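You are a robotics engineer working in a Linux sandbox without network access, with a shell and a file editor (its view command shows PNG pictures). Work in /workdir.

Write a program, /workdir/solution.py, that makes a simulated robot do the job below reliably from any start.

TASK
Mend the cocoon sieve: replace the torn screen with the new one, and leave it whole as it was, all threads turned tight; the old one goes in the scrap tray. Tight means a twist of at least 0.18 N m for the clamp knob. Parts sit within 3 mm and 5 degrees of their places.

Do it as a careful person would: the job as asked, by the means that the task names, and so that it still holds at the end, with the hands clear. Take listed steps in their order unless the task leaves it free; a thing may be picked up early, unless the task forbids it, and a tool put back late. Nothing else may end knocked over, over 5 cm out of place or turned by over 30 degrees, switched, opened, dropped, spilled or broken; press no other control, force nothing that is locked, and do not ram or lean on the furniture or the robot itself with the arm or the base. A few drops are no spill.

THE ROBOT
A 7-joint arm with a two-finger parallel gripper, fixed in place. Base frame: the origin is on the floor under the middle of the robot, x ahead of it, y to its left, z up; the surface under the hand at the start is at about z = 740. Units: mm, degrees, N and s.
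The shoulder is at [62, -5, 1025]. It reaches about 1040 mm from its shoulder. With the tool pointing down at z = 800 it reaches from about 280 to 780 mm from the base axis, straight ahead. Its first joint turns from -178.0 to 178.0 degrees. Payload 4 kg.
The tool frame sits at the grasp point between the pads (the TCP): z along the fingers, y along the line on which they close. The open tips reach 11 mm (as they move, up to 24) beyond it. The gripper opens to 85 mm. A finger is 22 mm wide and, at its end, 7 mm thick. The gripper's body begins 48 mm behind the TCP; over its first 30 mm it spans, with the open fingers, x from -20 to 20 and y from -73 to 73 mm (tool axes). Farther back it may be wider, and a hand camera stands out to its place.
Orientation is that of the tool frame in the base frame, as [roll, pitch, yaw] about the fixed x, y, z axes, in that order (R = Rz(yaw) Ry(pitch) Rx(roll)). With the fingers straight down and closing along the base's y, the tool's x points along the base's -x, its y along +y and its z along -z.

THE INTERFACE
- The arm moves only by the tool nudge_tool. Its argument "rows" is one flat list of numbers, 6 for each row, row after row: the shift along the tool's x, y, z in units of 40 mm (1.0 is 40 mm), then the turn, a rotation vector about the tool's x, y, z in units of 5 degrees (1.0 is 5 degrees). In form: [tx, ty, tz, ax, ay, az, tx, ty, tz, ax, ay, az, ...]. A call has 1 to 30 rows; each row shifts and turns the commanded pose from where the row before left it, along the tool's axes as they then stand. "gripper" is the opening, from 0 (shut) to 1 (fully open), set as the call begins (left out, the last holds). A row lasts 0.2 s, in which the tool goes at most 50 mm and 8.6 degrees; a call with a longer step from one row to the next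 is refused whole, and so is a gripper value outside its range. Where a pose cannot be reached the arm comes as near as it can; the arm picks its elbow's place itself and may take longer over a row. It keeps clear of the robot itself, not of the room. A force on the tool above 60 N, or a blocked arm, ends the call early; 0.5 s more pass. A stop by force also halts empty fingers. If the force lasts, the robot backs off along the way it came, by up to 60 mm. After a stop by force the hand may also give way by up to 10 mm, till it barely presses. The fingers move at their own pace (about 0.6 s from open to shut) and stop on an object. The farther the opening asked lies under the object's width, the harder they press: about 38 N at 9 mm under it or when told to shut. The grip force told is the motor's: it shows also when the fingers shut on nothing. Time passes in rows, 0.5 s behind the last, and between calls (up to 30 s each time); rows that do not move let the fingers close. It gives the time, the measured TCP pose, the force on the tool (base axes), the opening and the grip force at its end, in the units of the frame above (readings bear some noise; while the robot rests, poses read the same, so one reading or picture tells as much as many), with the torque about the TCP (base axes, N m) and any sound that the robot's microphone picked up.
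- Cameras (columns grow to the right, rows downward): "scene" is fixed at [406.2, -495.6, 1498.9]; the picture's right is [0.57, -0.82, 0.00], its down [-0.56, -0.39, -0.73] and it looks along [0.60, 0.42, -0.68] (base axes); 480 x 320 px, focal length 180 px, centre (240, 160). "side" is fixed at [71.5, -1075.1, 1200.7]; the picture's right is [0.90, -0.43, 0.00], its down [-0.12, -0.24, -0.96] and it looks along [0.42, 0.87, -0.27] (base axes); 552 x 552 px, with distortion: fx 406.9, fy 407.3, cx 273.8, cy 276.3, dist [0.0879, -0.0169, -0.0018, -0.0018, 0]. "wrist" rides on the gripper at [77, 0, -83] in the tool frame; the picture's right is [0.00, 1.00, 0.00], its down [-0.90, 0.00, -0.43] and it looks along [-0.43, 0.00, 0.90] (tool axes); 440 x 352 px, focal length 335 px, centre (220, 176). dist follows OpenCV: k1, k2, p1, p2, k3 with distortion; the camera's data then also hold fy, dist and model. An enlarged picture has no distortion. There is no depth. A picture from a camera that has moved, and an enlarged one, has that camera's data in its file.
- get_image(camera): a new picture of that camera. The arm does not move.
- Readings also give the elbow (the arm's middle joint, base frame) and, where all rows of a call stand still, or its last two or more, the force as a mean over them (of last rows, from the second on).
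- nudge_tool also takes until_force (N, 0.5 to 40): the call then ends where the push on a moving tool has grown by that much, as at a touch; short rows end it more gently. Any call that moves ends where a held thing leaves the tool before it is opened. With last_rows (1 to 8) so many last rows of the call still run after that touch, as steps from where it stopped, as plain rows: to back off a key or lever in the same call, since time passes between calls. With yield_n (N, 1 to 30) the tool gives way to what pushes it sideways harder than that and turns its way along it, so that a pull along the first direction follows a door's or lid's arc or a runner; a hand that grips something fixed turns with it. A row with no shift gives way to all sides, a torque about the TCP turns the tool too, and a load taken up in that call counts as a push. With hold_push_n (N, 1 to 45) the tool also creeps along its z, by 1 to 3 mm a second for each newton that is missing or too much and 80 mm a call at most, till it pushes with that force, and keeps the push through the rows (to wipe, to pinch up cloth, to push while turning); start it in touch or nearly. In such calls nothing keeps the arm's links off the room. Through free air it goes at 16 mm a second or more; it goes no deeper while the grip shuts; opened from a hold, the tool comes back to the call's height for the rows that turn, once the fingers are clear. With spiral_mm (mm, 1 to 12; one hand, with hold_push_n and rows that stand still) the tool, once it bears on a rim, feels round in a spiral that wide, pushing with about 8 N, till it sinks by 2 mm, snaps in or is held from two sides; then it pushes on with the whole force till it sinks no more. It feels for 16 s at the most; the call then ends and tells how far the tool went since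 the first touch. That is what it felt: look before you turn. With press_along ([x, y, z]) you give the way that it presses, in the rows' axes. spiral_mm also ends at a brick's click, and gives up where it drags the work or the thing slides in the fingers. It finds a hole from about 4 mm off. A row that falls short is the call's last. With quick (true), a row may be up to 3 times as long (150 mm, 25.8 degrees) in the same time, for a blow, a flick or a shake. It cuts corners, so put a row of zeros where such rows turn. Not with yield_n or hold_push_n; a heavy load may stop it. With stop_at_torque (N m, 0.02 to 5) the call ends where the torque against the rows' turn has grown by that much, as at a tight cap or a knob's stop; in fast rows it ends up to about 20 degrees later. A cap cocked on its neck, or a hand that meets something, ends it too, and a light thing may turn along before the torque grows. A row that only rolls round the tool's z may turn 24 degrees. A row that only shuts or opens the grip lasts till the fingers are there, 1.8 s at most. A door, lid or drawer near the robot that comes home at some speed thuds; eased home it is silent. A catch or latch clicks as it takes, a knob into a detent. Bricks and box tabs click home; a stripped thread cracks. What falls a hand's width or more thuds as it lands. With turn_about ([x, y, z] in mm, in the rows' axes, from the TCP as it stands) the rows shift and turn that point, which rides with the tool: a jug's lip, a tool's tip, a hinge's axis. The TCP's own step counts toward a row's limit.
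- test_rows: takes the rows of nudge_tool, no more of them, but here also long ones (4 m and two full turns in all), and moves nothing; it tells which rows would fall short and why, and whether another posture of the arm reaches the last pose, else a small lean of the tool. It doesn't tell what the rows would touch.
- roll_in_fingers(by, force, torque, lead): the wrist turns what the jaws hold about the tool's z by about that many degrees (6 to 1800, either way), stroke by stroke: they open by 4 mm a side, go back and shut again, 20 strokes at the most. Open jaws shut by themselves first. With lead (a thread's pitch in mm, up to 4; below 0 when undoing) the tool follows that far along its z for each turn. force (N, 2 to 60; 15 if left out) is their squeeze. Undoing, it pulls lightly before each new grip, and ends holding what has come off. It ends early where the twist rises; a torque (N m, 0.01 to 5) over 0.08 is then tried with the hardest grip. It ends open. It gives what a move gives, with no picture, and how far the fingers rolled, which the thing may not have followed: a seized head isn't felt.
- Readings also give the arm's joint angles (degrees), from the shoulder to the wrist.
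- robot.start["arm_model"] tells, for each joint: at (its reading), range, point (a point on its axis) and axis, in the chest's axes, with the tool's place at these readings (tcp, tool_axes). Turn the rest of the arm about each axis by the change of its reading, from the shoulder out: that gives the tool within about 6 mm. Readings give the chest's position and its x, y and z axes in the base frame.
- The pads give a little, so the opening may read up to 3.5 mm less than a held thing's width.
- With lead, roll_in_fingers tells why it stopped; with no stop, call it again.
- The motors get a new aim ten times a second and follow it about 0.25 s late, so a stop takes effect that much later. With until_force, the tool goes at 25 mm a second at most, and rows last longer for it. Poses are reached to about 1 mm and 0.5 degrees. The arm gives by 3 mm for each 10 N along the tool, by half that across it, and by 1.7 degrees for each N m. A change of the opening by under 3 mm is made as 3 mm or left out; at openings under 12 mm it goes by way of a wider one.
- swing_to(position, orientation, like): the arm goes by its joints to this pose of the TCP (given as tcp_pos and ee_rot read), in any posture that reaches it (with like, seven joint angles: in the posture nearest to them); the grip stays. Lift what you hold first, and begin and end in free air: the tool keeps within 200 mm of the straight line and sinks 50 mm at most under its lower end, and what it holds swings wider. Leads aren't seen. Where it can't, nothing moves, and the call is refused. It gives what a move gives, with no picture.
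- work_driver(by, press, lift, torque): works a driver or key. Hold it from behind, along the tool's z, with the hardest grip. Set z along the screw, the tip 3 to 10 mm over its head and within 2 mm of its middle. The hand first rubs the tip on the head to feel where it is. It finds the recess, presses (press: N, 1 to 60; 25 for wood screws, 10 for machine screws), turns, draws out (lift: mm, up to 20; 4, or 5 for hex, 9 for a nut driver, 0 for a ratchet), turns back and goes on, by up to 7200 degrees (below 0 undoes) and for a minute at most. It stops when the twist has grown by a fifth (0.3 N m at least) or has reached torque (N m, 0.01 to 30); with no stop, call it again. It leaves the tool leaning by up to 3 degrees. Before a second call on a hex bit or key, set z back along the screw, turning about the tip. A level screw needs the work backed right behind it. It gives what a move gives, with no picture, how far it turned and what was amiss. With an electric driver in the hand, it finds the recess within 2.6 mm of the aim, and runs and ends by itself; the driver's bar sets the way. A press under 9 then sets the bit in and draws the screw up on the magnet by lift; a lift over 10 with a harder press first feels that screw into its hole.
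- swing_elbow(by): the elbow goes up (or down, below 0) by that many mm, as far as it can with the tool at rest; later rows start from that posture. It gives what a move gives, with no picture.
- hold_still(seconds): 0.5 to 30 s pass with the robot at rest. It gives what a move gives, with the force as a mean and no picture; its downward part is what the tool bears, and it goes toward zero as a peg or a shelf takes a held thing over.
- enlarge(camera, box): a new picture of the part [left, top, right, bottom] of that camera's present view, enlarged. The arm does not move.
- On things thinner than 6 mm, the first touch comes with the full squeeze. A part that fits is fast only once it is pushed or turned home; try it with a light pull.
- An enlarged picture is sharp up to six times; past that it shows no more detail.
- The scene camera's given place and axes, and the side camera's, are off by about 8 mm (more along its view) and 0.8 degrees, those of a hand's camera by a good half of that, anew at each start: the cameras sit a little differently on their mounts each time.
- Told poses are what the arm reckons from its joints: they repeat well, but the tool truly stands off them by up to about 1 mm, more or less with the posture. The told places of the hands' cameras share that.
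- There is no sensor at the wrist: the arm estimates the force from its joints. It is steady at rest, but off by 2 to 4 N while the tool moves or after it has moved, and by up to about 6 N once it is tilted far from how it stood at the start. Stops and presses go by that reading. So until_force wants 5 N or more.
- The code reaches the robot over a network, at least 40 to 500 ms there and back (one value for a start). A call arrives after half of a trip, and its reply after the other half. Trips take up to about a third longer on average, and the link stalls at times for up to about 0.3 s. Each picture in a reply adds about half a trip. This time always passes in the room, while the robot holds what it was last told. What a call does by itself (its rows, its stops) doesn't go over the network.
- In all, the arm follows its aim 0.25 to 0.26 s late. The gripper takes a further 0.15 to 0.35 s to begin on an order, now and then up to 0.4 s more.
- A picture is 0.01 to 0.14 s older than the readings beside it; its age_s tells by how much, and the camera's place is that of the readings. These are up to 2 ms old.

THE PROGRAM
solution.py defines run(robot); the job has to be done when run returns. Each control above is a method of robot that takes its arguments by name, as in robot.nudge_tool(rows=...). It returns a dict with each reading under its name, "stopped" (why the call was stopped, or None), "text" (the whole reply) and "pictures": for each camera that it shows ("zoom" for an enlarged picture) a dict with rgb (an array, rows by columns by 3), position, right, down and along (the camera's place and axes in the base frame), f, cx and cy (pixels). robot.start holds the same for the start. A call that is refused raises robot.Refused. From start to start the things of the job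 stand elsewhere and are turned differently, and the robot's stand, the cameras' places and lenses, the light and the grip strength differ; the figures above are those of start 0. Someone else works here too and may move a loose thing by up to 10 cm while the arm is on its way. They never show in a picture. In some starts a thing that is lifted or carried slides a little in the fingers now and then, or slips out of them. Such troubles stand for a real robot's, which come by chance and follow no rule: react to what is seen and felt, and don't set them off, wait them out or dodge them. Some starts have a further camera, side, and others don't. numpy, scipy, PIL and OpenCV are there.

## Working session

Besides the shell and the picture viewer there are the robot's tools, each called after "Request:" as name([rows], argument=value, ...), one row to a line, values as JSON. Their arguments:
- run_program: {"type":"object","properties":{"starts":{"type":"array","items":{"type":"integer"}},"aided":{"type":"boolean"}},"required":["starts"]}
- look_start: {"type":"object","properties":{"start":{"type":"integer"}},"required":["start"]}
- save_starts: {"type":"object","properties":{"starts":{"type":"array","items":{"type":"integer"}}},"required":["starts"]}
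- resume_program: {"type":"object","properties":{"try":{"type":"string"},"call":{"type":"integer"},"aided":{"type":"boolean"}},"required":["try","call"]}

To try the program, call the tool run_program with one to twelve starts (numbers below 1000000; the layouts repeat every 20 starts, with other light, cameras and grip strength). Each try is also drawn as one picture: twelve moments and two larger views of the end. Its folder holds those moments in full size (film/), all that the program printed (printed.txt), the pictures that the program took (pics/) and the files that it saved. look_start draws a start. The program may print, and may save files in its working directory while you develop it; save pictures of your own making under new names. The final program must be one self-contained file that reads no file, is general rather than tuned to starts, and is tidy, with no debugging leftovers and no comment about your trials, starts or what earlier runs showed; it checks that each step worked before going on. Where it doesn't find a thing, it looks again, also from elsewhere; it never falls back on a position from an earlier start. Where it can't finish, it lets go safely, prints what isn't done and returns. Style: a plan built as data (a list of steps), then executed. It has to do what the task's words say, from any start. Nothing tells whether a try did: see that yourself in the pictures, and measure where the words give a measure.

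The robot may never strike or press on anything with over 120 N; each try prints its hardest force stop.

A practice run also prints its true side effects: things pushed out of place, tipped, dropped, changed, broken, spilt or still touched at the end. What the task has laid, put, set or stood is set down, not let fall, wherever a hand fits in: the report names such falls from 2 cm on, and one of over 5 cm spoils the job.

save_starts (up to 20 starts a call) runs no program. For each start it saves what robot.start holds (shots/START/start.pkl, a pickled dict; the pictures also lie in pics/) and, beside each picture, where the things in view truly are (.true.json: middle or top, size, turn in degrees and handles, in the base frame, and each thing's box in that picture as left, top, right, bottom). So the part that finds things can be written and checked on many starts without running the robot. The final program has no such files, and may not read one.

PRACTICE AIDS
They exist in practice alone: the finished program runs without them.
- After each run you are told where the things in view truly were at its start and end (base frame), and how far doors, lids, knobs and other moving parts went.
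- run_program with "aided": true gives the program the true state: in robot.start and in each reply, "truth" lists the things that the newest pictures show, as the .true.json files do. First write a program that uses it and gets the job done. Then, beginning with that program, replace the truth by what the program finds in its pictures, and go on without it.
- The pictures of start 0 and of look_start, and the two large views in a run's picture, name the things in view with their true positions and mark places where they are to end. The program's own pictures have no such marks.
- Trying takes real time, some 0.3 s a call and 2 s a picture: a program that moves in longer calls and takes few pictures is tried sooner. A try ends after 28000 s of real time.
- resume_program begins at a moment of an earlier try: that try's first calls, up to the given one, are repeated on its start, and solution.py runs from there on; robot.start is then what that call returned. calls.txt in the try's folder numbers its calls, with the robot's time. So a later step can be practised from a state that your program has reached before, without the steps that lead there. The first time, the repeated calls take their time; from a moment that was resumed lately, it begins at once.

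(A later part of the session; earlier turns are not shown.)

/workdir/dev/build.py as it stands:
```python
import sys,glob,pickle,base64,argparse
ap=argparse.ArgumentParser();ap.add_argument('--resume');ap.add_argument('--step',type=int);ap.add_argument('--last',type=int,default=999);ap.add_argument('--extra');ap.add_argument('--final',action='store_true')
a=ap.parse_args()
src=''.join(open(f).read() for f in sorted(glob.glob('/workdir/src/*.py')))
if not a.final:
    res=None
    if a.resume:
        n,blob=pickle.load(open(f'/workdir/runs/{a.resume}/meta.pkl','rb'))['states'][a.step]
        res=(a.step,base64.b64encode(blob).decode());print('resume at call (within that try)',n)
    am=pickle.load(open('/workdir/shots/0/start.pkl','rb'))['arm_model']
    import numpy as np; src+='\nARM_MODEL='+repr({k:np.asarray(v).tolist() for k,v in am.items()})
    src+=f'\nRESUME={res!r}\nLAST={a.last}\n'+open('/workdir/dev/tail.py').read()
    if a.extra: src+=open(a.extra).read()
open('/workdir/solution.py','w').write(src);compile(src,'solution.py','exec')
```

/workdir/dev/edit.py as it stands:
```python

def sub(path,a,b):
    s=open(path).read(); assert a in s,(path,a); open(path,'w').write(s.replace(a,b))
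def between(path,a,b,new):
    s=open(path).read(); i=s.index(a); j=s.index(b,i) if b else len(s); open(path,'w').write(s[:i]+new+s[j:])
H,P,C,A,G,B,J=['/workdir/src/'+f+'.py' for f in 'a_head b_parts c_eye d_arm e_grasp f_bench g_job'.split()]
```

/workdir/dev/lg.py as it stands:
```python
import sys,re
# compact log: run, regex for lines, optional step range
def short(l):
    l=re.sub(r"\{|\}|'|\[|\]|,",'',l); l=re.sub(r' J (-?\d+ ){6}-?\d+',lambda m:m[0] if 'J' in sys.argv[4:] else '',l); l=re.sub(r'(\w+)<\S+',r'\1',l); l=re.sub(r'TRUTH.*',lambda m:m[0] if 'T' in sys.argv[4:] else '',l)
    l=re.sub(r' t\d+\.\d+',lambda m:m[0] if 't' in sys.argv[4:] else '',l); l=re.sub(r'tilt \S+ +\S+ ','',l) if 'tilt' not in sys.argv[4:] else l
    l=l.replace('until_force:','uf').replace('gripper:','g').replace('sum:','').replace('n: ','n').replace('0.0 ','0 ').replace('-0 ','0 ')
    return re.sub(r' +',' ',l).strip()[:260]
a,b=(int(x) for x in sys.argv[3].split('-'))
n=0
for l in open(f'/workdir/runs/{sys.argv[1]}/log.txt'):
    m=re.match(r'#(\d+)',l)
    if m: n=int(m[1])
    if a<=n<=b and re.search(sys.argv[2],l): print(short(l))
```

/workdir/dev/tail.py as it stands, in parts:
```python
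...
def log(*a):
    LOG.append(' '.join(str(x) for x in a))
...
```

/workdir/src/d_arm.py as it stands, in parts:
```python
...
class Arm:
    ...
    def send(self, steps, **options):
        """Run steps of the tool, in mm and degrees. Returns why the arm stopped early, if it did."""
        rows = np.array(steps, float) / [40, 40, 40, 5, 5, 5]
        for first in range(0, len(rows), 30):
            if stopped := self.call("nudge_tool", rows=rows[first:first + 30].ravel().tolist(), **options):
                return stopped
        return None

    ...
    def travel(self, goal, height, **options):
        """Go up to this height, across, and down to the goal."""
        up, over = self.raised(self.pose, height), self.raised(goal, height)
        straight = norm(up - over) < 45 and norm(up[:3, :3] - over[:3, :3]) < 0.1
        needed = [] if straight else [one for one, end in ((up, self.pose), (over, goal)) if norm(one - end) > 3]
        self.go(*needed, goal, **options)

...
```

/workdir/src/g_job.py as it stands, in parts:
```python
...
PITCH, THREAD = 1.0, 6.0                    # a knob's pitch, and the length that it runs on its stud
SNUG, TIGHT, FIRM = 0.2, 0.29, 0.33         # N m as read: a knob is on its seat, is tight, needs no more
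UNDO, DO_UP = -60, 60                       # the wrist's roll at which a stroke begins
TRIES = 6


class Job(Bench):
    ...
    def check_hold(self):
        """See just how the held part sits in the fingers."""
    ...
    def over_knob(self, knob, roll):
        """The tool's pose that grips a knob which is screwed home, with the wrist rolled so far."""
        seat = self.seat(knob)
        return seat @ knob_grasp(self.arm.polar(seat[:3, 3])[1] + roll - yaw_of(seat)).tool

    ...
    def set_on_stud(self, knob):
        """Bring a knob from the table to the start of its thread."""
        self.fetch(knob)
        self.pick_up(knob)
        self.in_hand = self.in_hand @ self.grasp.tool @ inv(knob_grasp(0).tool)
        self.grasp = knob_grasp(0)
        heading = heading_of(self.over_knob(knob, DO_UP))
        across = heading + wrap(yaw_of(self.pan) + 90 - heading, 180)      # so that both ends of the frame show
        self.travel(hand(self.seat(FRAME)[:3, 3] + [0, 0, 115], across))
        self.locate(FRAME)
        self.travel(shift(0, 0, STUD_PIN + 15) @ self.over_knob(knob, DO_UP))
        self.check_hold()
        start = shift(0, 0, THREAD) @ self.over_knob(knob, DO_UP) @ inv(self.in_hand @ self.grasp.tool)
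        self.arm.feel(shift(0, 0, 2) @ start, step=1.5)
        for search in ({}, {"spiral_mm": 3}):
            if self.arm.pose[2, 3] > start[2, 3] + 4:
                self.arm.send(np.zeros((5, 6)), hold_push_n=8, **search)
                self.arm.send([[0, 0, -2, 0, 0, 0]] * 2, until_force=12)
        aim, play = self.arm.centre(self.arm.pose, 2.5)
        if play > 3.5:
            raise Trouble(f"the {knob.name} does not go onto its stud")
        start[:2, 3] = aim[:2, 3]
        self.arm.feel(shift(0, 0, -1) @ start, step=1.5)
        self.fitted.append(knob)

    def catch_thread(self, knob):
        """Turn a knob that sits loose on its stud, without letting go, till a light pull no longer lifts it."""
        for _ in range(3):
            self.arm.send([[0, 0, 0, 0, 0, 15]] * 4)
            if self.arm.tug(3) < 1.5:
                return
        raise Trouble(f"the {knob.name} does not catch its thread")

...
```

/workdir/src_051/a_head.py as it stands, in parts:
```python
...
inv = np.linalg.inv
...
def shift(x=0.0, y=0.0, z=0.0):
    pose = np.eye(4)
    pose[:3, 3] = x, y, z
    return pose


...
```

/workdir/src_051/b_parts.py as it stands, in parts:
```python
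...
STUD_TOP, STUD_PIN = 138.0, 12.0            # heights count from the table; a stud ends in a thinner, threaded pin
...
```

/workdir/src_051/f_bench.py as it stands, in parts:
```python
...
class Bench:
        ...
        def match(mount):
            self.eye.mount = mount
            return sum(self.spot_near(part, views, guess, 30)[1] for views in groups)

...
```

```bash
cd /workdir; for f in runs/063*/log.txt; do echo "${f:9:8} tug: $(grep -o 'tug rise.*' $f | cut -d' ' -f3 | tr '\n' ' ') borne: $(grep -o 'borne.*' $f | cut -d' ' -f2| tr '\n' ' ') swings $(grep -c swing_to $f)"; done; python3 - <<'E'
import glob,re,numpy as np
mx=[]
for f in sorted(glob.glob('runs/063*/log.txt')):
    L=[l for l in open(f) if re.match(r'#\d+ t',l)]
    g=lambda l:[float(x) for x in re.search(r'\} \[([^\]]*)\]',l)[1].split(',')]
    J=lambda l:[int(x) for x in re.search(r' J \[([^\]]*)\]',l)[1].split(',')]
    for a,b in zip(L,L[1:]):
        if 'roll_in_fingers' in b and 'catch_thread' in a:
            print(f[9:17],round(g(b)[2]-g(a)[2],1),J(a),J(b),b[b.index(' J '):].split(']',1)[1].strip()[:80])
E
python3 dev/lg.py 063_start251 'catch|tug|wind' 300-470 | head -30
```

```text
start251 tug: 0.10 0.00  borne: 0.34 0.37  swings 5
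start252 tug: 0.00 0.10  borne: 0.35 0.34  swings 4
start253 tug: 0.10 0.00  borne: 0.33 0.35  swings 2
start254 tug: 0.00 0.00  borne: 0.36 0.33  swings 2
start255 tug: 0.00 0.00  borne: 0.33 0.35  swings 2
start256 tug: 0.00 0.00  borne: 0.34 0.34  swings 3
start257 tug: 0.00 0.00  borne: 0.35 0.35  swings 2
start258 tug: 0.00 0.20  borne: 0.35 0.36  swings 6
start259 tug: 0.00 0.00  borne: 0.33 0.37  swings 3
start262 tug: 0.10 0.00  borne: 0.36 0.37  swings 5
start263 tug: 0.00 0.00  borne: 0.34 0.33  swings 5
start267 tug: 0.00 0.00  borne: 0.34 0.34  swings 2
start251 -2.6 [-14, 59, 28, 39, -24, 85, 10] [-20, 58, 9, 39, -7, 83, 3] ['fingers rolled: 720.0', 'strokes: 6']
start251 -2.2 [-4, 38, 42, 90, -28, 62, 24] [5, 44, 60, 91, -40, 68, -146] ['fingers rolled: 720.0', 'strokes: 5']
start252 -1.7 [35, 23, 46, 116, -22, 51, 24] [49, 32, 69, 116, -36, 58, -140] ['fingers rolled: 720.0', 'strokes: 5']
start252 -2.7 [30, 19, 75, 129, -25, 48, 33] [33, 44, 101, 130, -47, 69, -116] ['fingers rolled: 720.0', 'strokes: 5']
start253 -2.8 [29, 18, 14, 116, -6, 47, 7] [63, 28, 63, 117, -31, 54, -146] ['fingers rolled: 720.0', 'strokes: 5']
start253 -1.9 [0, -2, 1, 141, 0, 41, 0] [-2, -2, 0, 141, -1, 41, 1] ['fingers rolled: 720.0', 'strokes: 6']
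start254 -1.8 [-21, 53, 20, 52, -16, 78, 8] [-14, 56, 42, 53, -34, 81, -163] ['fingers rolled: 720.0', 'strokes: 5']
start254 -0.8 [-3, 32, 40, 100, -24, 57, 22] [10, 40, 64, 101, -40, 65, -143] ['fingers rolled: 720.0', 'strokes: 5']
start255 -2.1 [-10, 59, 23, 40, -19, 84, 7] [-15, 59, 7, 38, -6, 84, 2] ['fingers rolled: 720.0', 'strokes: 6']
start255 -2.1 [2, 36, 38, 92, -24, 60, 21] [13, 43, 59, 92, -39, 67, -147] ['fingers rolled: 720.0', 'strokes: 5']
start256 -3.0 [-4, 60, 32, 39, -28, 86, 10] [-10, 58, 9, 40, -7, 82, 3] ['fingers rolled: 720.0', 'strokes: 6']
start256 -2.4 [11, 36, 38, 92, -25, 61, 22] [22, 42, 58, 93, -38, 66, -147] ['fingers rolled: 720.0', 'strokes: 5']
start257 -1.7 [-11, 46, 6, 65, -4, 69, 3] [7, 51, 45, 66, -34, 75, -159] ['fingers rolled: 720.0', 'strokes: 5']
start257 -0.8 [6, 30, 42, 103, -24, 56, 23] [18, 39, 65, 104, -40, 64, -142] ['fingers rolled: 720.0', 'strokes: 5']
start258 -1.4 [2, 29, 40, 105, -22, 54, 22] [16, 38, 65, 105, -39, 63, -141] ['fingers rolled: 720.0', 'strokes: 5']
start258 -1.9 [-20, 30, 46, 105, -26, 56, 25] [-6, 41, 71, 105, -42, 66, -139] ['fingers rolled: 720.0', 'strokes: 5']
start259 -2.8 [31, 32, 43, 100, -26, 58, 24] [40, 38, 59, 101, -37, 62, -145] ['fingers rolled: 720.0', 'strokes: 5']
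start259 -2.1 [18, 20, 48, 120, -20, 49, 23] [35, 35, 80, 120, -40, 60, -134] ['fingers rolled: 720.0', 'strokes: 5']
start262 -2.1 [-5, 55, 47, 57, -37, 81, 20] [-7, 55, 45, 56, -36, 81, -160] ['fingers rolled: 720.0', 'strokes: 5']
start262 -0.9 [-13, 37, 40, 90, -26, 62, 22] [-2, 44, 61, 91, -41, 69, -146] ['fingers rolled: 720.0', 'strokes: 5']
start263 -1.3 [18, 36, 33, 90, -22, 61, 19] [29, 42, 54, 90, -36, 66, -149] ['fingers rolled: 720.0', 'strokes: 5']
start263 -1.7 [29, 15, 42, 124, -14, 46, 17] [51, 28, 78, 125, -35, 55, -137] ['fingers rolled: 720.0', 'strokes: 5']
start267 -0.7 [8, 46, 5, 64, -4, 70, 3] [25, 50, 42, 65, -32, 76, -160] ['fingers rolled: 720.0', 'strokes: 5']
start267 -0.9 [31, 26, 37, 107, -20, 53, 20] [45, 34, 61, 108, -34, 59, -145] ['fingers rolled: 720.0', 'strokes: 5']
#390 catch_thread n4 0 0 0 0 0 60 679.3 -255.6 899.6 -179.8 0 -22.3 F -0.7 3.2 0 M 0.59 -0.3 -0.08 w 28.0
#391 catch_thread uf 8 n3 0 0 -3.0 0 0 0 679.3 -255.6 899.7 -179.8 0.1 -22.3 F 1.0 2.6 -4.1 M 0.55 -0.25 -0.13 w 28.0
#392 catch_thread uf 8 n3 0 0 3.0 0 0 0 679.3 -255.6 899.7 -179.9 0 -22.1 F -0.2 3.2 -0.3 M 0.55 -0.19 -0.11 w 28.0
tug rise 0.10
#393 wind roll_in_fingers by: 720 lead: 1.0 force: 20 torque: 0.2 680.7 -256.2 897.1 179.3 -0.1 -22.2 F -1.6 0.5 0.8 M 0.05 -0.2 -0.1 w 41.6 fingers rolled: 720 strokes: 6
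#394 wind n1 0 0 0 0.7 -0.1 0 680.7 -256.5 897.3 -180 0 -22.2 F 0.1 0.4 1.1 M 0.14 0.19 -0.09 w 41.6
#395 wind roll_in_fingers by: 720 lead: 1.0 force: 20 torque: 0.2 680.9 -256.0 895.0 -179.6 0.3 -22.5 F -0.3 1.2 0.3 M -0.02 -0.03 -0.28 w 41.6 fingers rolled: 720 strokes: 6
#396 wind n1 0 0 -0.4 -0.4 0.3 0 680.7 -255.9 895.5 -179.8 -0.1 -22.5 F -0.5 0.4 1.0 M 0.06 -0.03 -0.19 w 41.6
#397 wind roll_in_fingers by: 720 lead: 1.0 force: 20 torque: 0.2 681.3 -256.2 895.1 -179.8 0 -22.2 F -1.2 0.7 0.9 M 0 -0.25 -0.15 w 41.6 fingers rolled: 720 strokes: 6
#398 wind n1 0 0 -0.3 -0.2 0 0 681.3 -256.2 895.3 -179.8 0 -22.2 F -1.2 0.6 0.9 M 0 -0.25 -0.14 w 41.6
#399 wind roll_in_fingers by: 720 lead: 1.0 force: 20 torque: 0.2 681.3 -256.5 895.1 -179.5 -0.5 -40.3 F 0.5 0.1 0.6 M 0.13 -0.09 -0.08 w 41.6 STOP the twist at the wrist rose to the torque asked for fingers rolled: 2.0 strokes: 2 stopped: the twist at the wri
#424 catch_thread n4 0 0 0 0 0 60 495.7 -240.6 898.7 -179.9 -0.2 -29.0 F -0.2 -0.6 2.2 M 0.22 -0.07 0.01 w 27.6
#425 catch_thread uf 8 n3 0 0 -3.0 0 0 0 495.7 -240.6 898.7 -179.9 -0.2 -28.9 F 0.7 -1.3 -5.4 M 0.22 -0.11 -0.04 w 27.6
#426 catch_thread uf 8 n3 0 0 3.0 0 0 0 495.7 -240.6 898.7 -179.9 -0.2 -28.9 F -1.0 0.1 0.6 M 0.23 -0.04 -0.03 w 27.6
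tug rise 0.00
#427 wind roll_in_fingers by: 720 lead: 1.0 force: 20 torque: 0.2 495.6 -240.4 896.5 179.9 0.6 151.2 F -1.7 0.6 -0.3 M 0.08 -0.28 -0.27 w 41.2 fingers rolled: 720 strokes: 5
#428 wind n1 0 0 0 0.1 0.6 0 496.0 -240 896.8 -180 -0.4 151.2 F -0.4 0.7 1.0 M -0.12 0 0.06 w 41.2
#429 wind roll_in_fingers by: 720 lead: 1.0 force: 20 torque: 0.2 495.8 -240.7 895.0 179.3 0.2 151.0 F 0.9 0.6 0.6 M -0.04 0.22 -0.18 w 41.2 fingers rolled: 720 strokes: 5
#430 wind n1 0 0 -0.4 0.7 0.2 0 496.0 -240.6 895.2 -179.9 -0.1 151.0 F 0.2 0.5 0.7 M -0.02 -0.11 -0.22 w 41.2
#431 wind roll_in_fingers by: 720 lead: 1.0 force: 20 torque: 0.2 495.4 -240.4 894.0 179.6 0.2 -109.2 F -0.5 0.9 2.0 M -0.09 0.02 -0.1 w 41.2 STOP the twist at the wrist rose to the torque asked for fingers rolled: 639.0 strokes: 6 stopped: the twist at the wr
```

```bash
cd /workdir && python3 - <<'E'
exec(open('dev/edit.py').read())
sub(J,'''UNDO, DO_UP = -60, 60                       # the wrist's roll at which a stroke begins
''','''UNDO, DO_UP = -60, 60                       # the wrist's roll at which a stroke begins
CATCH = 60                                  # a turn that lets a knob catch its thread
''')
sub(J,'''        self.travel(shift(0, 0, STUD_PIN + 15) @ self.over_knob(knob, DO_UP))
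        self.check_hold()
        start = shift(0, 0, THREAD) @ self.over_knob(knob, DO_UP) @ inv(self.in_hand @ self.grasp.tool)
''','''        tool = self.over_knob(knob, DO_UP + CATCH)
        self.travel(shift(0, 0, STUD_PIN + 15) @ tool)
        self.check_hold()
        start = shift(0, 0, THREAD) @ tool @ inv(self.in_hand @ self.grasp.tool)
''')
sub(J,"self.arm.send([[0, 0, 0, 0, 0, 15]] * 4)","self.arm.send([[0, 0, 0, 0, 0, CATCH / 4]] * 4)")
E
python3 dev/build.py
```

```text
(no output)
```

Request:
run_program(starts=[260,261,264,265,266,268,269,270,271,272,273,276], aided=true)

```text
start 260: the program ran to its end; ended at 1516 s after 428 calls; force stops 0; side effects: none; picture: runs/064_start260/film.png
truly, at the start (base frame, mm): sieve pan middle [373.0, 46.0, 809.0], turned -151.0 degrees; new screen middle [642.0, -361.0, 751.0], turned -86.0 degrees; green screen middle [373.0, 46.0, 817.0], turned -151.0 degrees; yellow screen middle [373.0, 46.0, 839.0], turned -151.0 degrees; clamp frame middle [373.0, 46.0, 858.0], turned -151.0 degrees; clamp knob middle [454.0, 92.0, 873.0], turned -151.0 degrees; clamp knob middle [292.0, 1.0, 873.0], turned -151.0 degrees; torn screen middle [373.0, 46.0, 795.0], turned -151.0 degrees; scrap tray top [626.0, 6.0, 744.0], turned -99.0 degrees
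truly, at the end (base frame, mm): sieve pan middle [372.0, 47.0, 809.0], turned -151.0 degrees; new screen middle [372.0, 46.0, 795.0], turned -151.0 degrees; green screen middle [373.0, 47.0, 817.0], turned -151.0 degrees; yellow screen middle [373.0, 47.0, 839.0], turned -151.0 degrees; clamp frame middle [371.0, 47.0, 858.0], turned -151.0 degrees; clamp knob middle [454.0, 92.0, 873.0], turned -48.0 degrees; clamp knob middle [291.0, 2.0, 873.0], turned 158.0 degrees; torn screen middle [625.0, 7.0, 755.0], turned -99.0 degrees; scrap tray top [626.0, 6.0, 744.0], turned -99.0 degrees; scrap tray middle [626.0, 6.0, 757.0], turned -99.0 degrees
DONE

start 261: the program ran to its end; ended at 1521 s after 459 calls; force stops 0; side effects: none; picture: runs/064_start261/film.png
truly, at the start (base frame, mm): sieve pan middle [663.0, -157.0, 809.0], turned 173.0 degrees; new screen middle [738.0, -347.0, 751.0], turned -85.0 degrees; green screen middle [663.0, -157.0, 817.0], turned 173.0 degrees; yellow screen middle [663.0, -157.0, 839.0], turned 173.0 degrees; clamp frame middle [663.0, -157.0, 858.0], turned 173.0 degrees; clamp knob middle [755.0, -169.0, 873.0], turned 173.0 degrees; clamp knob middle [570.0, -145.0, 873.0], turned 173.0 degrees; torn screen middle [663.0, -157.0, 795.0], turned 173.0 degrees; scrap tray top [715.0, 128.0, 744.0], turned -85.0 degrees
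truly, at the end (base frame, mm): sieve pan middle [661.0, -154.0, 809.0], turned 172.0 degrees; new screen middle [661.0, -155.0, 795.0], turned 172.0 degrees; green screen middle [661.0, -155.0, 817.0], turned 172.0 degrees; yellow screen middle [661.0, -154.0, 839.0], turned 172.0 degrees; clamp frame middle [662.0, -155.0, 858.0], turned 172.0 degrees; clamp knob middle [753.0, -167.0, 873.0], turned -62.0 degrees; clamp knob middle [569.0, -141.0, 873.0], turned -52.0 degrees; torn screen middle [717.0, 127.0, 755.0], turned -85.0 degrees; scrap tray top [715.0, 128.0, 744.0], turned -85.0 degrees; scrap tray middle [715.0, 128.0, 757.0], turned -85.0 degrees
DONE

start 264: the program ran to its end; ended at 1734 s after 474 calls; force stops 0; side effects: none; picture: runs/064_start264/film.png
truly, at the start (base frame, mm): sieve pan middle [552.0, 131.0, 809.0], turned 170.0 degrees; new screen middle [739.0, -338.0, 751.0], turned -103.0 degrees; green screen middle [552.0, 131.0, 817.0], turned 170.0 degrees; yellow screen middle [552.0, 131.0, 839.0], turned 170.0 degrees; clamp frame middle [552.0, 131.0, 858.0], turned 170.0 degrees; clamp knob middle [644.0, 116.0, 873.0], turned 170.0 degrees; clamp knob middle [461.0, 147.0, 873.0], turned 170.0 degrees; torn screen middle [552.0, 131.0, 795.0], turned 170.0 degrees; scrap tray top [782.0, 130.0, 744.0], turned -90.0 degrees
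truly, at the end (base frame, mm): sieve pan middle [553.0, 132.0, 809.0], turned 171.0 degrees; new screen middle [553.0, 131.0, 795.0], turned 171.0 degrees; green screen middle [553.0, 131.0, 817.0], turned 171.0 degrees; yellow screen middle [554.0, 131.0, 839.0], turned 171.0 degrees; clamp frame middle [552.0, 132.0, 858.0], turned 171.0 degrees; clamp knob middle [645.0, 116.0, 873.0], turned 130.0 degrees; clamp knob middle [461.0, 147.0, 873.0], turned 3.0 degrees; torn screen middle [780.0, 131.0, 755.0], turned 90.0 degrees; scrap tray top [782.0, 130.0, 744.0], turned -90.0 degrees; scrap tray middle [782.0, 130.0, 757.0], turned -90.0 degrees
Trouble: the new screen has slid in the fingers.
Trouble: the clamp frame is not where it should be.
DONE

start 265: the program ran to its end; ended at 1654 s after 421 calls; force stops 0; side effects: none; picture: runs/064_start265/film.png
truly, at the start (base frame, mm): sieve pan middle [460.0, -119.0, 809.0], turned -172.0 degrees; new screen middle [693.0, -477.0, 751.0], turned -91.0 degrees; green screen middle [460.0, -119.0, 817.0], turned -172.0 degrees; yellow screen middle [460.0, -119.0, 839.0], turned -172.0 degrees; clamp frame middle [460.0, -119.0, 858.0], turned -172.0 degrees; clamp knob middle [552.0, -107.0, 873.0], turned -172.0 degrees; clamp knob middle [368.0, -132.0, 873.0], turned -172.0 degrees; torn screen middle [460.0, -119.0, 795.0], turned -172.0 degrees; scrap tray top [683.0, -14.0, 744.0], turned -89.0 degrees
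truly, at the end (base frame, mm): sieve pan middle [459.0, -120.0, 809.0], turned -173.0 degrees; new screen middle [459.0, -120.0, 795.0], turned -172.0 degrees; green screen middle [459.0, -119.0, 817.0], turned -172.0 degrees; yellow screen middle [460.0, -119.0, 839.0], turned -172.0 degrees; clamp frame middle [459.0, -120.0, 858.0], turned -172.0 degrees; clamp knob middle [551.0, -108.0, 873.0], turned -55.0 degrees; clamp knob middle [367.0, -132.0, 873.0], turned 119.0 degrees; torn screen middle [684.0, -15.0, 755.0], turned -89.0 degrees; scrap tray top [683.0, -14.0, 744.0], turned -89.0 degrees; scrap tray middle [683.0, -14.0, 757.0], turned -89.0 degrees
Trouble: the fingers met something on the way to the green screen.
DONE

start 266: the program ran to its end; ended at 1601 s after 397 calls; force stops 0; side effects: none; picture: runs/064_start266/film.png
truly, at the start (base frame, mm): sieve pan middle [494.0, -147.0, 809.0], turned -147.0 degrees; new screen middle [768.0, -472.0, 751.0], turned -91.0 degrees; green screen middle [494.0, -147.0, 817.0], turned -147.0 degrees; yellow screen middle [494.0, -147.0, 839.0], turned -147.0 degrees; clamp frame middle [494.0, -147.0, 858.0], turned -147.0 degrees; clamp knob middle [572.0, -97.0, 873.0], turned -147.0 degrees; clamp knob middle [415.0, -198.0, 873.0], turned -147.0 degrees; torn screen middle [494.0, -147.0, 795.0], turned -147.0 degrees; scrap tray top [755.0, 32.0, 744.0], turned -105.0 degrees
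truly, at the end (base frame, mm): sieve pan middle [494.0, -148.0, 809.0], turned -147.0 degrees; new screen middle [493.0, -148.0, 795.0], turned -147.0 degrees; green screen middle [494.0, -148.0, 817.0], turned -147.0 degrees; yellow screen middle [494.0, -148.0, 839.0], turned -147.0 degrees; clamp frame middle [493.0, -149.0, 858.0], turned -147.0 degrees; clamp knob middle [572.0, -98.0, 873.0], turned 177.0 degrees; clamp knob middle [416.0, -198.0, 873.0], turned -38.0 degrees; torn screen middle [756.0, 32.0, 755.0], turned -104.0 degrees; scrap tray top [755.0, 32.0, 744.0], turned -105.0 degrees
DONE

start 268: the program ran to its end; ended at 1617 s after 417 calls; force stops 0; side effects: none; picture: runs/064_start268/film.png
truly, at the start (base frame, mm): sieve pan middle [495.0, -49.0, 809.0], turned 167.0 degrees; new screen middle [741.0, -483.0, 751.0], turned -90.0 degrees; green screen middle [495.0, -49.0, 817.0], turned 167.0 degrees; yellow screen middle [495.0, -49.0, 839.0], turned 167.0 degrees; clamp frame middle [495.0, -49.0, 858.0], turned 167.0 degrees; clamp knob middle [586.0, -70.0, 873.0], turned 167.0 degrees; clamp knob middle [404.0, -28.0, 873.0], turned 167.0 degrees; torn screen middle [495.0, -49.0, 795.0], turned 167.0 degrees; scrap tray top [745.0, -84.0, 744.0], turned -102.0 degrees
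truly, at the end (base frame, mm): sieve pan middle [497.0, -49.0, 809.0], turned 168.0 degrees; new screen middle [496.0, -50.0, 795.0], turned 168.0 degrees; green screen middle [497.0, -50.0, 817.0], turned 168.0 degrees; yellow screen middle [498.0, -49.0, 839.0], turned 168.0 degrees; clamp frame middle [496.0, -48.0, 858.0], turned 168.0 degrees; clamp knob middle [588.0, -69.0, 873.0], turned -102.0 degrees; clamp knob middle [406.0, -30.0, 873.0], turned -84.0 degrees; torn screen middle [746.0, -83.0, 755.0], turned -102.0 degrees; scrap tray top [745.0, -84.0, 744.0], turned -102.0 degrees
Trouble: the fingers missed the new screen.
DONE

start 269: the program ran to its end; ended at 1539 s after 376 calls; force stops 0; side effects: none; picture: runs/064_start269/film.png
truly, at the start (base frame, mm): sieve pan middle [438.0, 36.0, 809.0], turned -144.0 degrees; new screen middle [724.0, -408.0, 751.0], turned -93.0 degrees; green screen middle [438.0, 36.0, 817.0], turned -144.0 degrees; yellow screen middle [438.0, 36.0, 839.0], turned -144.0 degrees; clamp frame middle [438.0, 36.0, 858.0], turned -144.0 degrees; clamp knob middle [513.0, 91.0, 873.0], turned -144.0 degrees; clamp knob middle [363.0, -19.0, 873.0], turned -144.0 degrees; torn screen middle [438.0, 36.0, 795.0], turned -144.0 degrees; scrap tray top [710.0, 148.0, 744.0], turned -86.0 degrees
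truly, at the end (base frame, mm): sieve pan middle [438.0, 36.0, 809.0], turned -144.0 degrees; new screen middle [438.0, 37.0, 795.0], turned -143.0 degrees; green screen middle [438.0, 35.0, 817.0], turned -144.0 degrees; yellow screen middle [438.0, 37.0, 839.0], turned -144.0 degrees; clamp frame middle [437.0, 36.0, 858.0], turned -144.0 degrees; clamp knob middle [513.0, 91.0, 873.0], turned -32.0 degrees; clamp knob middle [362.0, -18.0, 873.0], turned 157.0 degrees; torn screen middle [711.0, 148.0, 755.0], turned -86.0 degrees; scrap tray top [710.0, 148.0, 744.0], turned -86.0 degrees
DONE

start 270: the program ran to its end; ended at 1547 s after 398 calls; force stops 0; side effects: none; picture: runs/064_start270/film.png
truly, at the start (base frame, mm): sieve pan middle [544.0, -287.0, 809.0], turned 135.0 degrees; new screen middle [625.0, -535.0, 751.0], turned -85.0 degrees; green screen middle [544.0, -287.0, 817.0], turned 135.0 degrees; yellow screen middle [544.0, -287.0, 839.0], turned 135.0 degrees; clamp frame middle [544.0, -287.0, 858.0], turned 135.0 degrees; clamp knob middle [609.0, -353.0, 873.0], turned 135.0 degrees; clamp knob middle [478.0, -221.0, 873.0], turned 135.0 degrees; torn screen middle [544.0, -287.0, 795.0], turned 135.0 degrees; scrap tray top [618.0, 53.0, 744.0], turned -100.0 degrees; scrap tray middle [618.0, 53.0, 757.0], turned -100.0 degrees
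truly, at the end (base frame, mm): sieve pan middle [544.0, -287.0, 809.0], turned 135.0 degrees; new screen middle [544.0, -287.0, 795.0], turned 135.0 degrees; green screen middle [544.0, -288.0, 817.0], turned 135.0 degrees; yellow screen middle [544.0, -288.0, 839.0], turned 135.0 degrees; clamp frame middle [542.0, -287.0, 858.0], turned 135.0 degrees; clamp knob middle [609.0, -353.0, 873.0], turned -70.0 degrees; clamp knob middle [478.0, -221.0, 873.0], turned -92.0 degrees; torn screen middle [618.0, 54.0, 755.0], turned -100.0 degrees; scrap tray top [618.0, 53.0, 744.0], turned -100.0 degrees; scrap tray middle [618.0, 53.0, 757.0], turned -100.0 degrees; aerator leaflet middle [889.0, -65.0, 873.0], turned -90.0 degrees
Trouble: the fingers met something on the way to the new screen.
DONE

start 271: the program ran to its end; ended at 1781 s after 553 calls; force stops 0; side effects: none; picture: runs/064_start271/film.png
truly, at the start (base frame, mm): sieve pan middle [690.0, -298.0, 809.0], turned 177.0 degrees; new screen middle [846.0, -588.0, 751.0], turned -98.0 degrees; green screen middle [690.0, -298.0, 817.0], turned 177.0 degrees; yellow screen middle [690.0, -298.0, 839.0], turned 177.0 degrees; clamp frame middle [690.0, -298.0, 858.0], turned 177.0 degrees; clamp knob middle [783.0, -303.0, 873.0], turned 177.0 degrees; clamp knob middle [597.0, -292.0, 873.0], turned 177.0 degrees; torn screen middle [690.0, -298.0, 795.0], turned 177.0 degrees; scrap tray top [740.0, -1.0, 744.0], turned -111.0 degrees
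truly, at the end (base frame, mm): sieve pan middle [690.0, -297.0, 809.0], turned 176.0 degrees; new screen middle [689.0, -298.0, 795.0], turned 176.0 degrees; green screen middle [690.0, -298.0, 817.0], turned 176.0 degrees; yellow screen middle [691.0, -298.0, 839.0], turned 176.0 degrees; clamp frame middle [689.0, -298.0, 858.0], turned 176.0 degrees; clamp knob middle [783.0, -304.0, 873.0], turned -99.0 degrees; clamp knob middle [597.0, -290.0, 873.0], turned -65.0 degrees; torn screen middle [740.0, -2.0, 755.0], turned -111.0 degrees; scrap tray top [740.0, -1.0, 744.0], turned -111.0 degrees; scrap tray middle [740.0, -1.0, 757.0], turned -111.0 degrees
Trouble: the green screen has slid in the fingers.
Trouble: the green screen has slid in the fingers.
DONE

start 272: the program ran to its end; ended at 1479 s after 389 calls; force stops 0; side effects: none; picture: runs/064_start272/film.png
truly, at the start (base frame, mm): sieve pan middle [366.0, -66.0, 809.0], turned -129.0 degrees; new screen middle [706.0, -408.0, 751.0], turned -91.0 degrees; green screen middle [366.0, -66.0, 817.0], turned -129.0 degrees; yellow screen middle [366.0, -66.0, 839.0], turned -129.0 degrees; clamp frame middle [366.0, -66.0, 858.0], turned -129.0 degrees; clamp knob middle [424.0, 7.0, 873.0], turned -129.0 degrees; clamp knob middle [307.0, -138.0, 873.0], turned -129.0 degrees; torn screen middle [366.0, -66.0, 795.0], turned -129.0 degrees; scrap tray top [645.0, -67.0, 744.0], turned -64.0 degrees; scrap tray middle [645.0, -67.0, 757.0], turned -64.0 degrees
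truly, at the end (base frame, mm): sieve pan middle [366.0, -65.0, 809.0], turned -129.0 degrees; new screen middle [366.0, -66.0, 795.0], turned -129.0 degrees; green screen middle [366.0, -66.0, 817.0], turned -129.0 degrees; yellow screen middle [365.0, -66.0, 839.0], turned -129.0 degrees; clamp frame middle [366.0, -66.0, 858.0], turned -129.0 degrees; clamp knob middle [424.0, 7.0, 873.0], turned 169.0 degrees; clamp knob middle [307.0, -138.0, 873.0], turned 136.0 degrees; torn screen middle [645.0, -66.0, 755.0], turned 116.0 degrees; scrap tray top [645.0, -67.0, 744.0], turned -64.0 degrees
DONE

start 273: the program ran to its end; ended at 1606 s after 384 calls; force stops 0; side effects: none; picture: runs/064_start273/film.png
truly, at the start (base frame, mm): sieve pan middle [339.0, 55.0, 809.0], turned -139.0 degrees; new screen middle [699.0, -376.0, 751.0], turned -93.0 degrees; green screen middle [339.0, 55.0, 817.0], turned -139.0 degrees; yellow screen middle [339.0, 55.0, 839.0], turned -139.0 degrees; clamp frame middle [339.0, 55.0, 858.0], turned -139.0 degrees; clamp knob middle [410.0, 116.0, 873.0], turned -139.0 degrees; clamp knob middle [269.0, -5.0, 873.0], turned -139.0 degrees; torn screen middle [339.0, 55.0, 795.0], turned -139.0 degrees; scrap tray top [614.0, -7.0, 744.0], turned -82.0 degrees
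truly, at the end (base frame, mm): sieve pan middle [340.0, 55.0, 809.0], turned -138.0 degrees; new screen middle [340.0, 54.0, 795.0], turned -138.0 degrees; green screen middle [339.0, 54.0, 817.0], turned -138.0 degrees; yellow screen middle [340.0, 55.0, 839.0], turned -138.0 degrees; clamp frame middle [338.0, 55.0, 858.0], turned -138.0 degrees; clamp knob middle [409.0, 117.0, 873.0], turned 78.0 degrees; clamp knob middle [270.0, -7.0, 873.0], turned 167.0 degrees; torn screen middle [616.0, -7.0, 755.0], turned 98.0 degrees; scrap tray top [614.0, -7.0, 744.0], turned -82.0 degrees
DONE

start 276: the program ran to its end; ended at 1630 s after 429 calls; force stops 0; side effects: none; picture: runs/064_start276/film.png
truly, at the start (base frame, mm): sieve pan middle [664.0, -136.0, 809.0], turned 166.0 degrees; new screen middle [757.0, -390.0, 751.0], turned -83.0 degrees; green screen middle [664.0, -136.0, 817.0], turned 166.0 degrees; yellow screen middle [664.0, -136.0, 839.0], turned 166.0 degrees; clamp frame middle [664.0, -136.0, 858.0], turned 166.0 degrees; clamp knob middle [754.0, -158.0, 873.0], turned 166.0 degrees; clamp knob middle [574.0, -114.0, 873.0], turned 166.0 degrees; torn screen middle [664.0, -136.0, 795.0], turned 166.0 degrees; scrap tray top [712.0, 170.0, 744.0], turned -103.0 degrees
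truly, at the end (base frame, mm): sieve pan middle [665.0, -135.0, 809.0], turned 166.0 degrees; new screen middle [666.0, -135.0, 795.0], turned 166.0 degrees; green screen middle [665.0, -135.0, 817.0], turned 166.0 degrees; yellow screen middle [666.0, -135.0, 839.0], turned 166.0 degrees; clamp frame middle [664.0, -134.0, 858.0], turned 166.0 degrees; clamp knob middle [755.0, -158.0, 873.0], turned -74.0 degrees; clamp knob middle [575.0, -113.0, 873.0], turned -134.0 degrees; torn screen middle [712.0, 169.0, 755.0], turned -102.0 degrees; scrap tray top [712.0, 170.0, 744.0], turned -103.0 degrees; scrap tray middle [712.0, 170.0, 757.0], turned -103.0 degrees
DONE
```

```bash
cd /workdir; for f in runs/064*/log.txt; do echo "${f:9:8} tug: $(grep -o 'tug rise.*' $f | cut -d' ' -f3 | tr '\n' ' ') borne: $(grep -o 'borne.*' $f | cut -d' ' -f2| tr '\n' ' ') play $(grep -o 'play [0-9.]*' $f | cut -d' ' -f2 | tail -2| tr '\n' ' ') push $(grep -c hold_push $f) slides $(grep -c 'let_go<slide_sieve' $f)"; done; grep -n "==== step" runs/064_start261/log.txt | tail -3;  python3 dev/lg.py 064_start261 'calibrate \[|fit clamp frame|pic.*slide|pic.*put_back|TRUTH' 28-56 T | cut -c1-220 | tail -8; echo; sed -n '/==== step 19/,$p' runs/064_start261/log.txt > /tmp/x.txt; python3 dev/lg.py 064_start261 'fit|pic|slide_sieve' 424-460 T | cut -c1-200
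```

```text
start260 tug: 0.30 0.00  borne: 0.36 0.36  play 0.9 1.8  push 0 slides 6
start261 tug: 0.00 0.00  borne: 0.33 0.37  play 1.6 0.2  push 1 slides 8
start264 tug: 0.10 0.00  borne: 0.36 0.33  play 1.4 1.5  push 3 slides 2
start265 tug: 0.00 0.10  borne: 0.34 0.38  play 1.7 1.6  push 0 slides 0
start266 tug: 0.00 0.60  borne: 0.35 0.34  play 1.7 2.0  push 0 slides 0
start268 tug: 0.00 0.10  borne: 0.35 0.36  play 1.6 1.7  push 2 slides 2
start269 tug: 0.80 0.00  borne: 0.33 0.35  play 1.8 1.6  push 0 slides 0
start270 tug: 0.00 0.10  borne: 0.35 0.33  play 1.6 1.7  push 0 slides 0
start271 tug: 0.00 0.00  borne: 0.34 0.35  play 1.6 1.8  push 2 slides 8
start272 tug: 0.00 0.90  borne: 0.34 0.37  play 2.3 1.8  push 1 slides 2
start273 tug: 0.00 0.00  borne: 0.37 0.35  play 1.3 1.8  push 0 slides 0
start276 tug: -0.10 0.00  borne: 0.36 0.33  play 0.1 1.9  push 3 slides 4
565:==== step 18 after call 365 tighten ['first clamp knob']
614:==== step 19 after call 408 put_back []
679:==== step 20 after call 458 stand_clear []
fit clamp frame 663.3 -156.63 866.81 yaw -7.40 q 0.86
fit clamp frame 662.78 -156.67 866.73 yaw -7.45 q 0.86
fit clamp frame 663.13 -156.67 866.83 yaw -7.40 q 0.81
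fit clamp frame 662.87 -156.43 866.37 yaw -7.29 q 0.82
calibrate 663.07 -156.62 866.61 yaw -7.36 mount -0.83 2.99 7.36 -0.01 -0.17 -0.33
fit clamp frame 662.78 -157.08 866.69 yaw -7.23 q 0.68
#53 pic17 look TRUTH sieve pan 620 -146.0 809.0 174.0 0; green screen 620 -146.0 817.0 174.0 0; yellow screen 620 -146.0 839.0 174.0 0; clamp frame 620 -146.0 858.0 174.0 0; clamp knob 713.0 -156.0 873.0 174.0 0; clamp k
fit clamp frame 620.76 -145.99 866.64 yaw -6.00 q 0.70

#424 let_go n2 0.3 -0.1 -30 0 0 0 689.0 -106.9 909.4 -179.9 -0.6 -7.2 F -2.6 -0.5 1.0 M -0.04 -0.56 -0.21 w 24.4
#425 travel g 24 n4 -90 -1.2 -38.7 -0.1 -0.6 0.5 598.7 -94.5 947.6 -179.7 0 -7.6 F -2.3 -1.4 0 M 0.25 -0.52 0 w 24.4
#426 pic70 look TRUTH sieve pan 662.0 -153.0 809.0 171.0 0; new screen 662.0 -154.0 795.0 171.0 0; green screen 662.0 -154.0 817.0 171.0 0; yellow screen 662.0 -154.0 839.0 171.0 0; clamp frame 663.0 
fit clamp frame 663.3 -153.82 866.45 yaw -8.45 tilt 0. -0. q 0.74
#427 travel g 24 n1 0.1 -1.7 0.1 -0.3 0.1 0.8 600 -92.1 947.3 179.8 -0.1 -8.5 F -1.5 -1.3 0.2 M 0.27 -0.38 -0.01 w 24.4
#428 pic71 look
fit clamp frame 663.17 -154.28 866.66 yaw -8.40 q 0.72
#429 reach_for n5 89.0 0.9 50.5 0.2 -0.1 -0.1 687.5 -106.5 897.0 179.9 0 -8.5 F -0.8 0.7 0.6 M -0.17 -0.18 -0.04 w 24.4
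#430 reach_for uf 6.0 n7 0.9 -0.2 19.6 0.1 0 -0.1 688.9 -107.2 876.7 -179.7 0.2 -8.5 F -0.9 -0.6 0.9 M 0.02 -0.33 0.16 w 24.4
#431 clasp g 0 n1 0 0 0 0 0 0 688.9 -106.1 876.6 -179.6 0.2 -8.5 F -0.6 1.1 0.7 M 0.05 -0.48 0.08 w 8.1
#432 slide_sieve uf 25 n1 -0.7 2.0 0 0 0 -1.0 688.9 -106.2 876.6 -179.5 0.2 -8.1 F 1.6 3.7 0.9 M -0.01 -0.37 -0.26 w 8.1
#433 slide_sieve uf 25 n1 -0.7 1.9 0 -0.1 0 -0.6 688.8 -106.1 876.6 -179.6 0.1 -7.7 F 3.4 5.1 0.7 M 0.12 -0.05 -0.36 w 8.5
#434 slide_sieve uf 25 n1 -0.6 2.0 0 0 -0.1 -0.2 687.6 -107.1 876.8 -179.5 0.2 -7.1 F 2.2 5.8 0.3 M 0.13 -0.5 -0.29 w 8.5
#435 slide_sieve uf 25 n1 0.4 0.8 0.2 -0.1 0 0.4 687.5 -107.2 876.9 -179.4 0.2 -7.1 F 1.4 6.9 1.1 M 0.22 0.04 -0.37 w 8.5
#436 slide_sieve uf 25 n1 0.5 0.7 0.3 -0.2 0 0.4 687.5 -107.6 877.3 -179.5 0.3 -7.3 F -1.0 7.7 0.4 M 0.17 -0.49 -0.25 w 8.1
#437 slide_sieve uf 25 n1 0.5 0.3 0.7 -0.1 0.1 0.2 687.5 -107.1 876.8 -179.7 0.3 -7.4 F -1.0 9.2 1.2 M 0.05 -0.41 -0.27 w 8.1
#438 slide_sieve n2 -0.7 -6.6 -1.4 0.4 -0.1 -0.1 687.5 -106.7 876.6 -179.8 0.2 -7.6 F 1.4 2.9 0.5 M -0.1 0.02 -0.17 w 8.1
#439 let_go g 24 n1 0 0 0 0 0 0 687.0 -107.9 877.0 -180 0.1 -7.4 F -2.6 -0.5 0.9 M -0.14 -0.43 -0.11 w 24.1
#440 let_go n2 -0.1 0 -30 0 0 0 687.2 -107.4 907.2 -179.9 0.1 -7.3 F -2.5 0.1 0.2 M -0.08 -0.55 -0.2 w 24.1
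#441 travel g 24 n4 -90.3 -1.2 -40.1 -0.1 0.1 0.3 597.6 -94.2 948.1 -179.9 -0.1 -7.9 F -0.3 0.2 -0.9 M -0.11 -0.26 0.09 w 24.1
#442 pic72 look TRUTH sieve pan 661.0 -154.0 809.0 172.0 0; new screen 661.0 -155.0 795.0 172.0 0; green screen 661.0 -155.0 817.0 172.0 0; yellow screen 661.0 -154.0 839.0 172.0 0; clamp frame 662.0 
fit clamp frame 662.41 -154.85 866.54 yaw -7.79 tilt 0. -0. q 0.74
#443 travel g 24 n1 0 0 0.6 -0.1 -0.1 -0.1 597.8 -94.8 947.3 -179.9 0.1 -7.9 F -0.1 0.1 0.1 M -0.16 -0.19 0.01 w 24.1
#444 pic73 look
fit clamp frame 662.3 -154.73 866.64 yaw -7.72 q 0.72
#445 reach_for n5 89.7 -0.4 49.8 -0.1 0 -0.1 686.4 -105.6 896.9 179.6 0.2 -7.5 F -0.7 -0.5 2.1 M -0.06 -0.24 0.01 w 24.1
#446 reach_for uf 6.0 n7 0.8 0.8 19.5 0.4 0.2 0.2 687.0 -106.6 877.5 -179.7 -0.1 -7.6 F -1.2 -0.6 0.3 M -0.01 -0.42 -0.01 w 24.1
#447 clasp g 0 n1 0 0 0 0 0 0 687.4 -106.6 877.3 -179.7 -0.1 -7.6 F -0.4 2.6 1.3 M -0.22 -0.31 -0.12 w 8.1
#448 slide_sieve uf 25 n1 0.7 1.6 0 0 0 -0.4 687.4 -106.7 877.3 -179.6 0 -7.7 F -3.1 4.2 1.6 M -0.23 -0.68 -0.18 w 8.1
#449 slide_sieve uf 25 n1 0.7 1.5 0 -0.1 0.1 -0.5 687.5 -106.7 877.3 -179.7 0.1 -7.4 F -3.7 5.7 4.3 M 0 0.2 -0.3 w 8.1
#450 slide_sieve uf 25 n1 0.6 1.6 0 0 0.2 -0.2 687.4 -106.7 877.3 -179.6 0 -7.1 F -2.8 7.9 1.9 M -0.17 -0.43 -0.35 w 8.5
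#451 slide_sieve uf 25 n1 0.7 1.6 0 -0.1 0.1 0.1 687.4 -107.0 877.5 -179.6 0 -7.1 F -4.0 9.8 4.0 M -0.02 0.18 -0.44 w 8.5
#452 slide_sieve uf 25 n1 0.6 1.3 0.2 -0.1 0.1 0.1 687.5 -107.8 877.8 -179.5 0.1 -7.1 F -8.0 11.1 4.5 M -0.17 -0.33 -0.38 w 8.5
#453 slide_sieve uf 25 n1 0.4 0.5 0.5 -0.2 0.2 0.1 687.6 -107.0 877.5 -179.6 0 -7.2 F -7.6 12.1 4.8 M -0.13 0.14 -0.25 w 8.5
#454 slide_sieve n2 -3.5 -7.7 -0.9 0.6 -0.8 0.1 687.7 -106.9 877.5 -179.6 0 -7.4 F 1.6 4.0 1.2 M -0.24 0.23 -0.25 w 8.1
#455 let_go g 24 n1 0 0 0 0 0 0 687.5 -107.4 877.4 -179.6 0 -6.8 F -0.3 -0.3 0.2 M -0.13 -0.18 -0.08 w 24.4
#456 let_go n2 0 -0.2 -30 0 0 0 687.9 -107.4 907.5 -179.6 -0.1 -6.8 F -0.7 0.7 -0.2 M 0.08 -0.2 -0.03 w 24.4
#457 travel g 24 n4 -90.6 -1.5 -40 -0.4 -0.1 0.6 597.4 -94.6 948.2 179.8 0.2 -7.4 F -0.2 -0.3 1.1 M 0.04 -0.18 0.17 w 24.4
#458 pic74 look TRUTH clamp frame 662.0 -155.0 858.0 172.0 0
fit clamp frame 662.79 -154.71 866.43 yaw -7.77 tilt 0. -0. q 0.76
```

```bash
cd /workdir && python3 -c "
import cv2
a=cv2.imread('start0/pics/000_side.png');print(a.shape)
cv2.imwrite('v.png',cv2.resize(a,None,fx=1.6,fy=1.6,interpolation=cv2.INTER_CUBIC))"; ls start0/pics; python3 - <<'E'
import json,glob
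for t in json.load(open(sorted(glob.glob('/workdir/shots/0/pics/*scene.true.json'))[0])): print(t)
E
python3 - <<'E'
import glob,re,numpy as np
# frame's first and last seen pose, per logged run
for f in sorted(glob.glob('/workdir/runs/0[4-6]*/log.txt')):
    s=open(f).read()
    if '==== step 20' not in s: continue
    p=re.findall(r'sieve pan (\S+) (\S+) 809.0',s)
    d=np.array(p[-1],float)-np.array(p[0],float)
    n=s[s.index('==== step 19'):].count('clasp<take<slide')
    if np.hypot(*d)>=2 or n>=2: print(f[14:27],d,round(np.hypot(*d),1),'slides',n)
E
```

```text
(552, 552, 3)
000_scene.json
000_scene.png
000_side.json
000_side.png
000_wrist.json
000_wrist.png
time_s
things
041_start201/ [0. 2.] 2.0 slides 2
041_start202/ [0. 2.] 2.0 slides 0
041_start203/ [-1.  1.] 1.4 slides 3
041_start211/ [0. 0.] 0.0 slides 3
042_start213/ [2. 1.] 2.2 slides 1
042_start217/ [ 0. -2.] 2.0 slides 1
049_start215/ [-2.  1.] 2.2 slides 2
049_start216/ [ 0. -1.] 1.0 slides 2
049_start300/ [-1.  2.] 2.2 slides 3
049_start369/ [-1.  1.] 1.4 slides 2
049_start399/ [1. 0.] 1.0 slides 3
050_start221/ [-1.  1.] 1.4 slides 3
050_start223/ [-1.  0.] 1.0 slides 3
050_start231/ [0. 0.] 0.0 slides 2
050_start236/ [ 1. -2.] 2.2 slides 3
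052_start111/ [0. 1.] 1.0 slides 3
063_start251/ [1. 1.] 1.4 slides 3
063_start253/ [-1.  0.] 1.0 slides 3
063_start256/ [ 0. -1.] 1.0 slides 3
063_start259/ [ 0. -2.] 2.0 slides 0
063_start262/ [ 1. -2.] 2.2 slides 1
064_start260/ [-1.  1.] 1.4 slides 3
064_start261/ [-2.  3.] 3.6 slides 3
064_start268/ [2. 0.] 2.0 slides 1
064_start271/ [0. 1.] 1.0 slides 3
```

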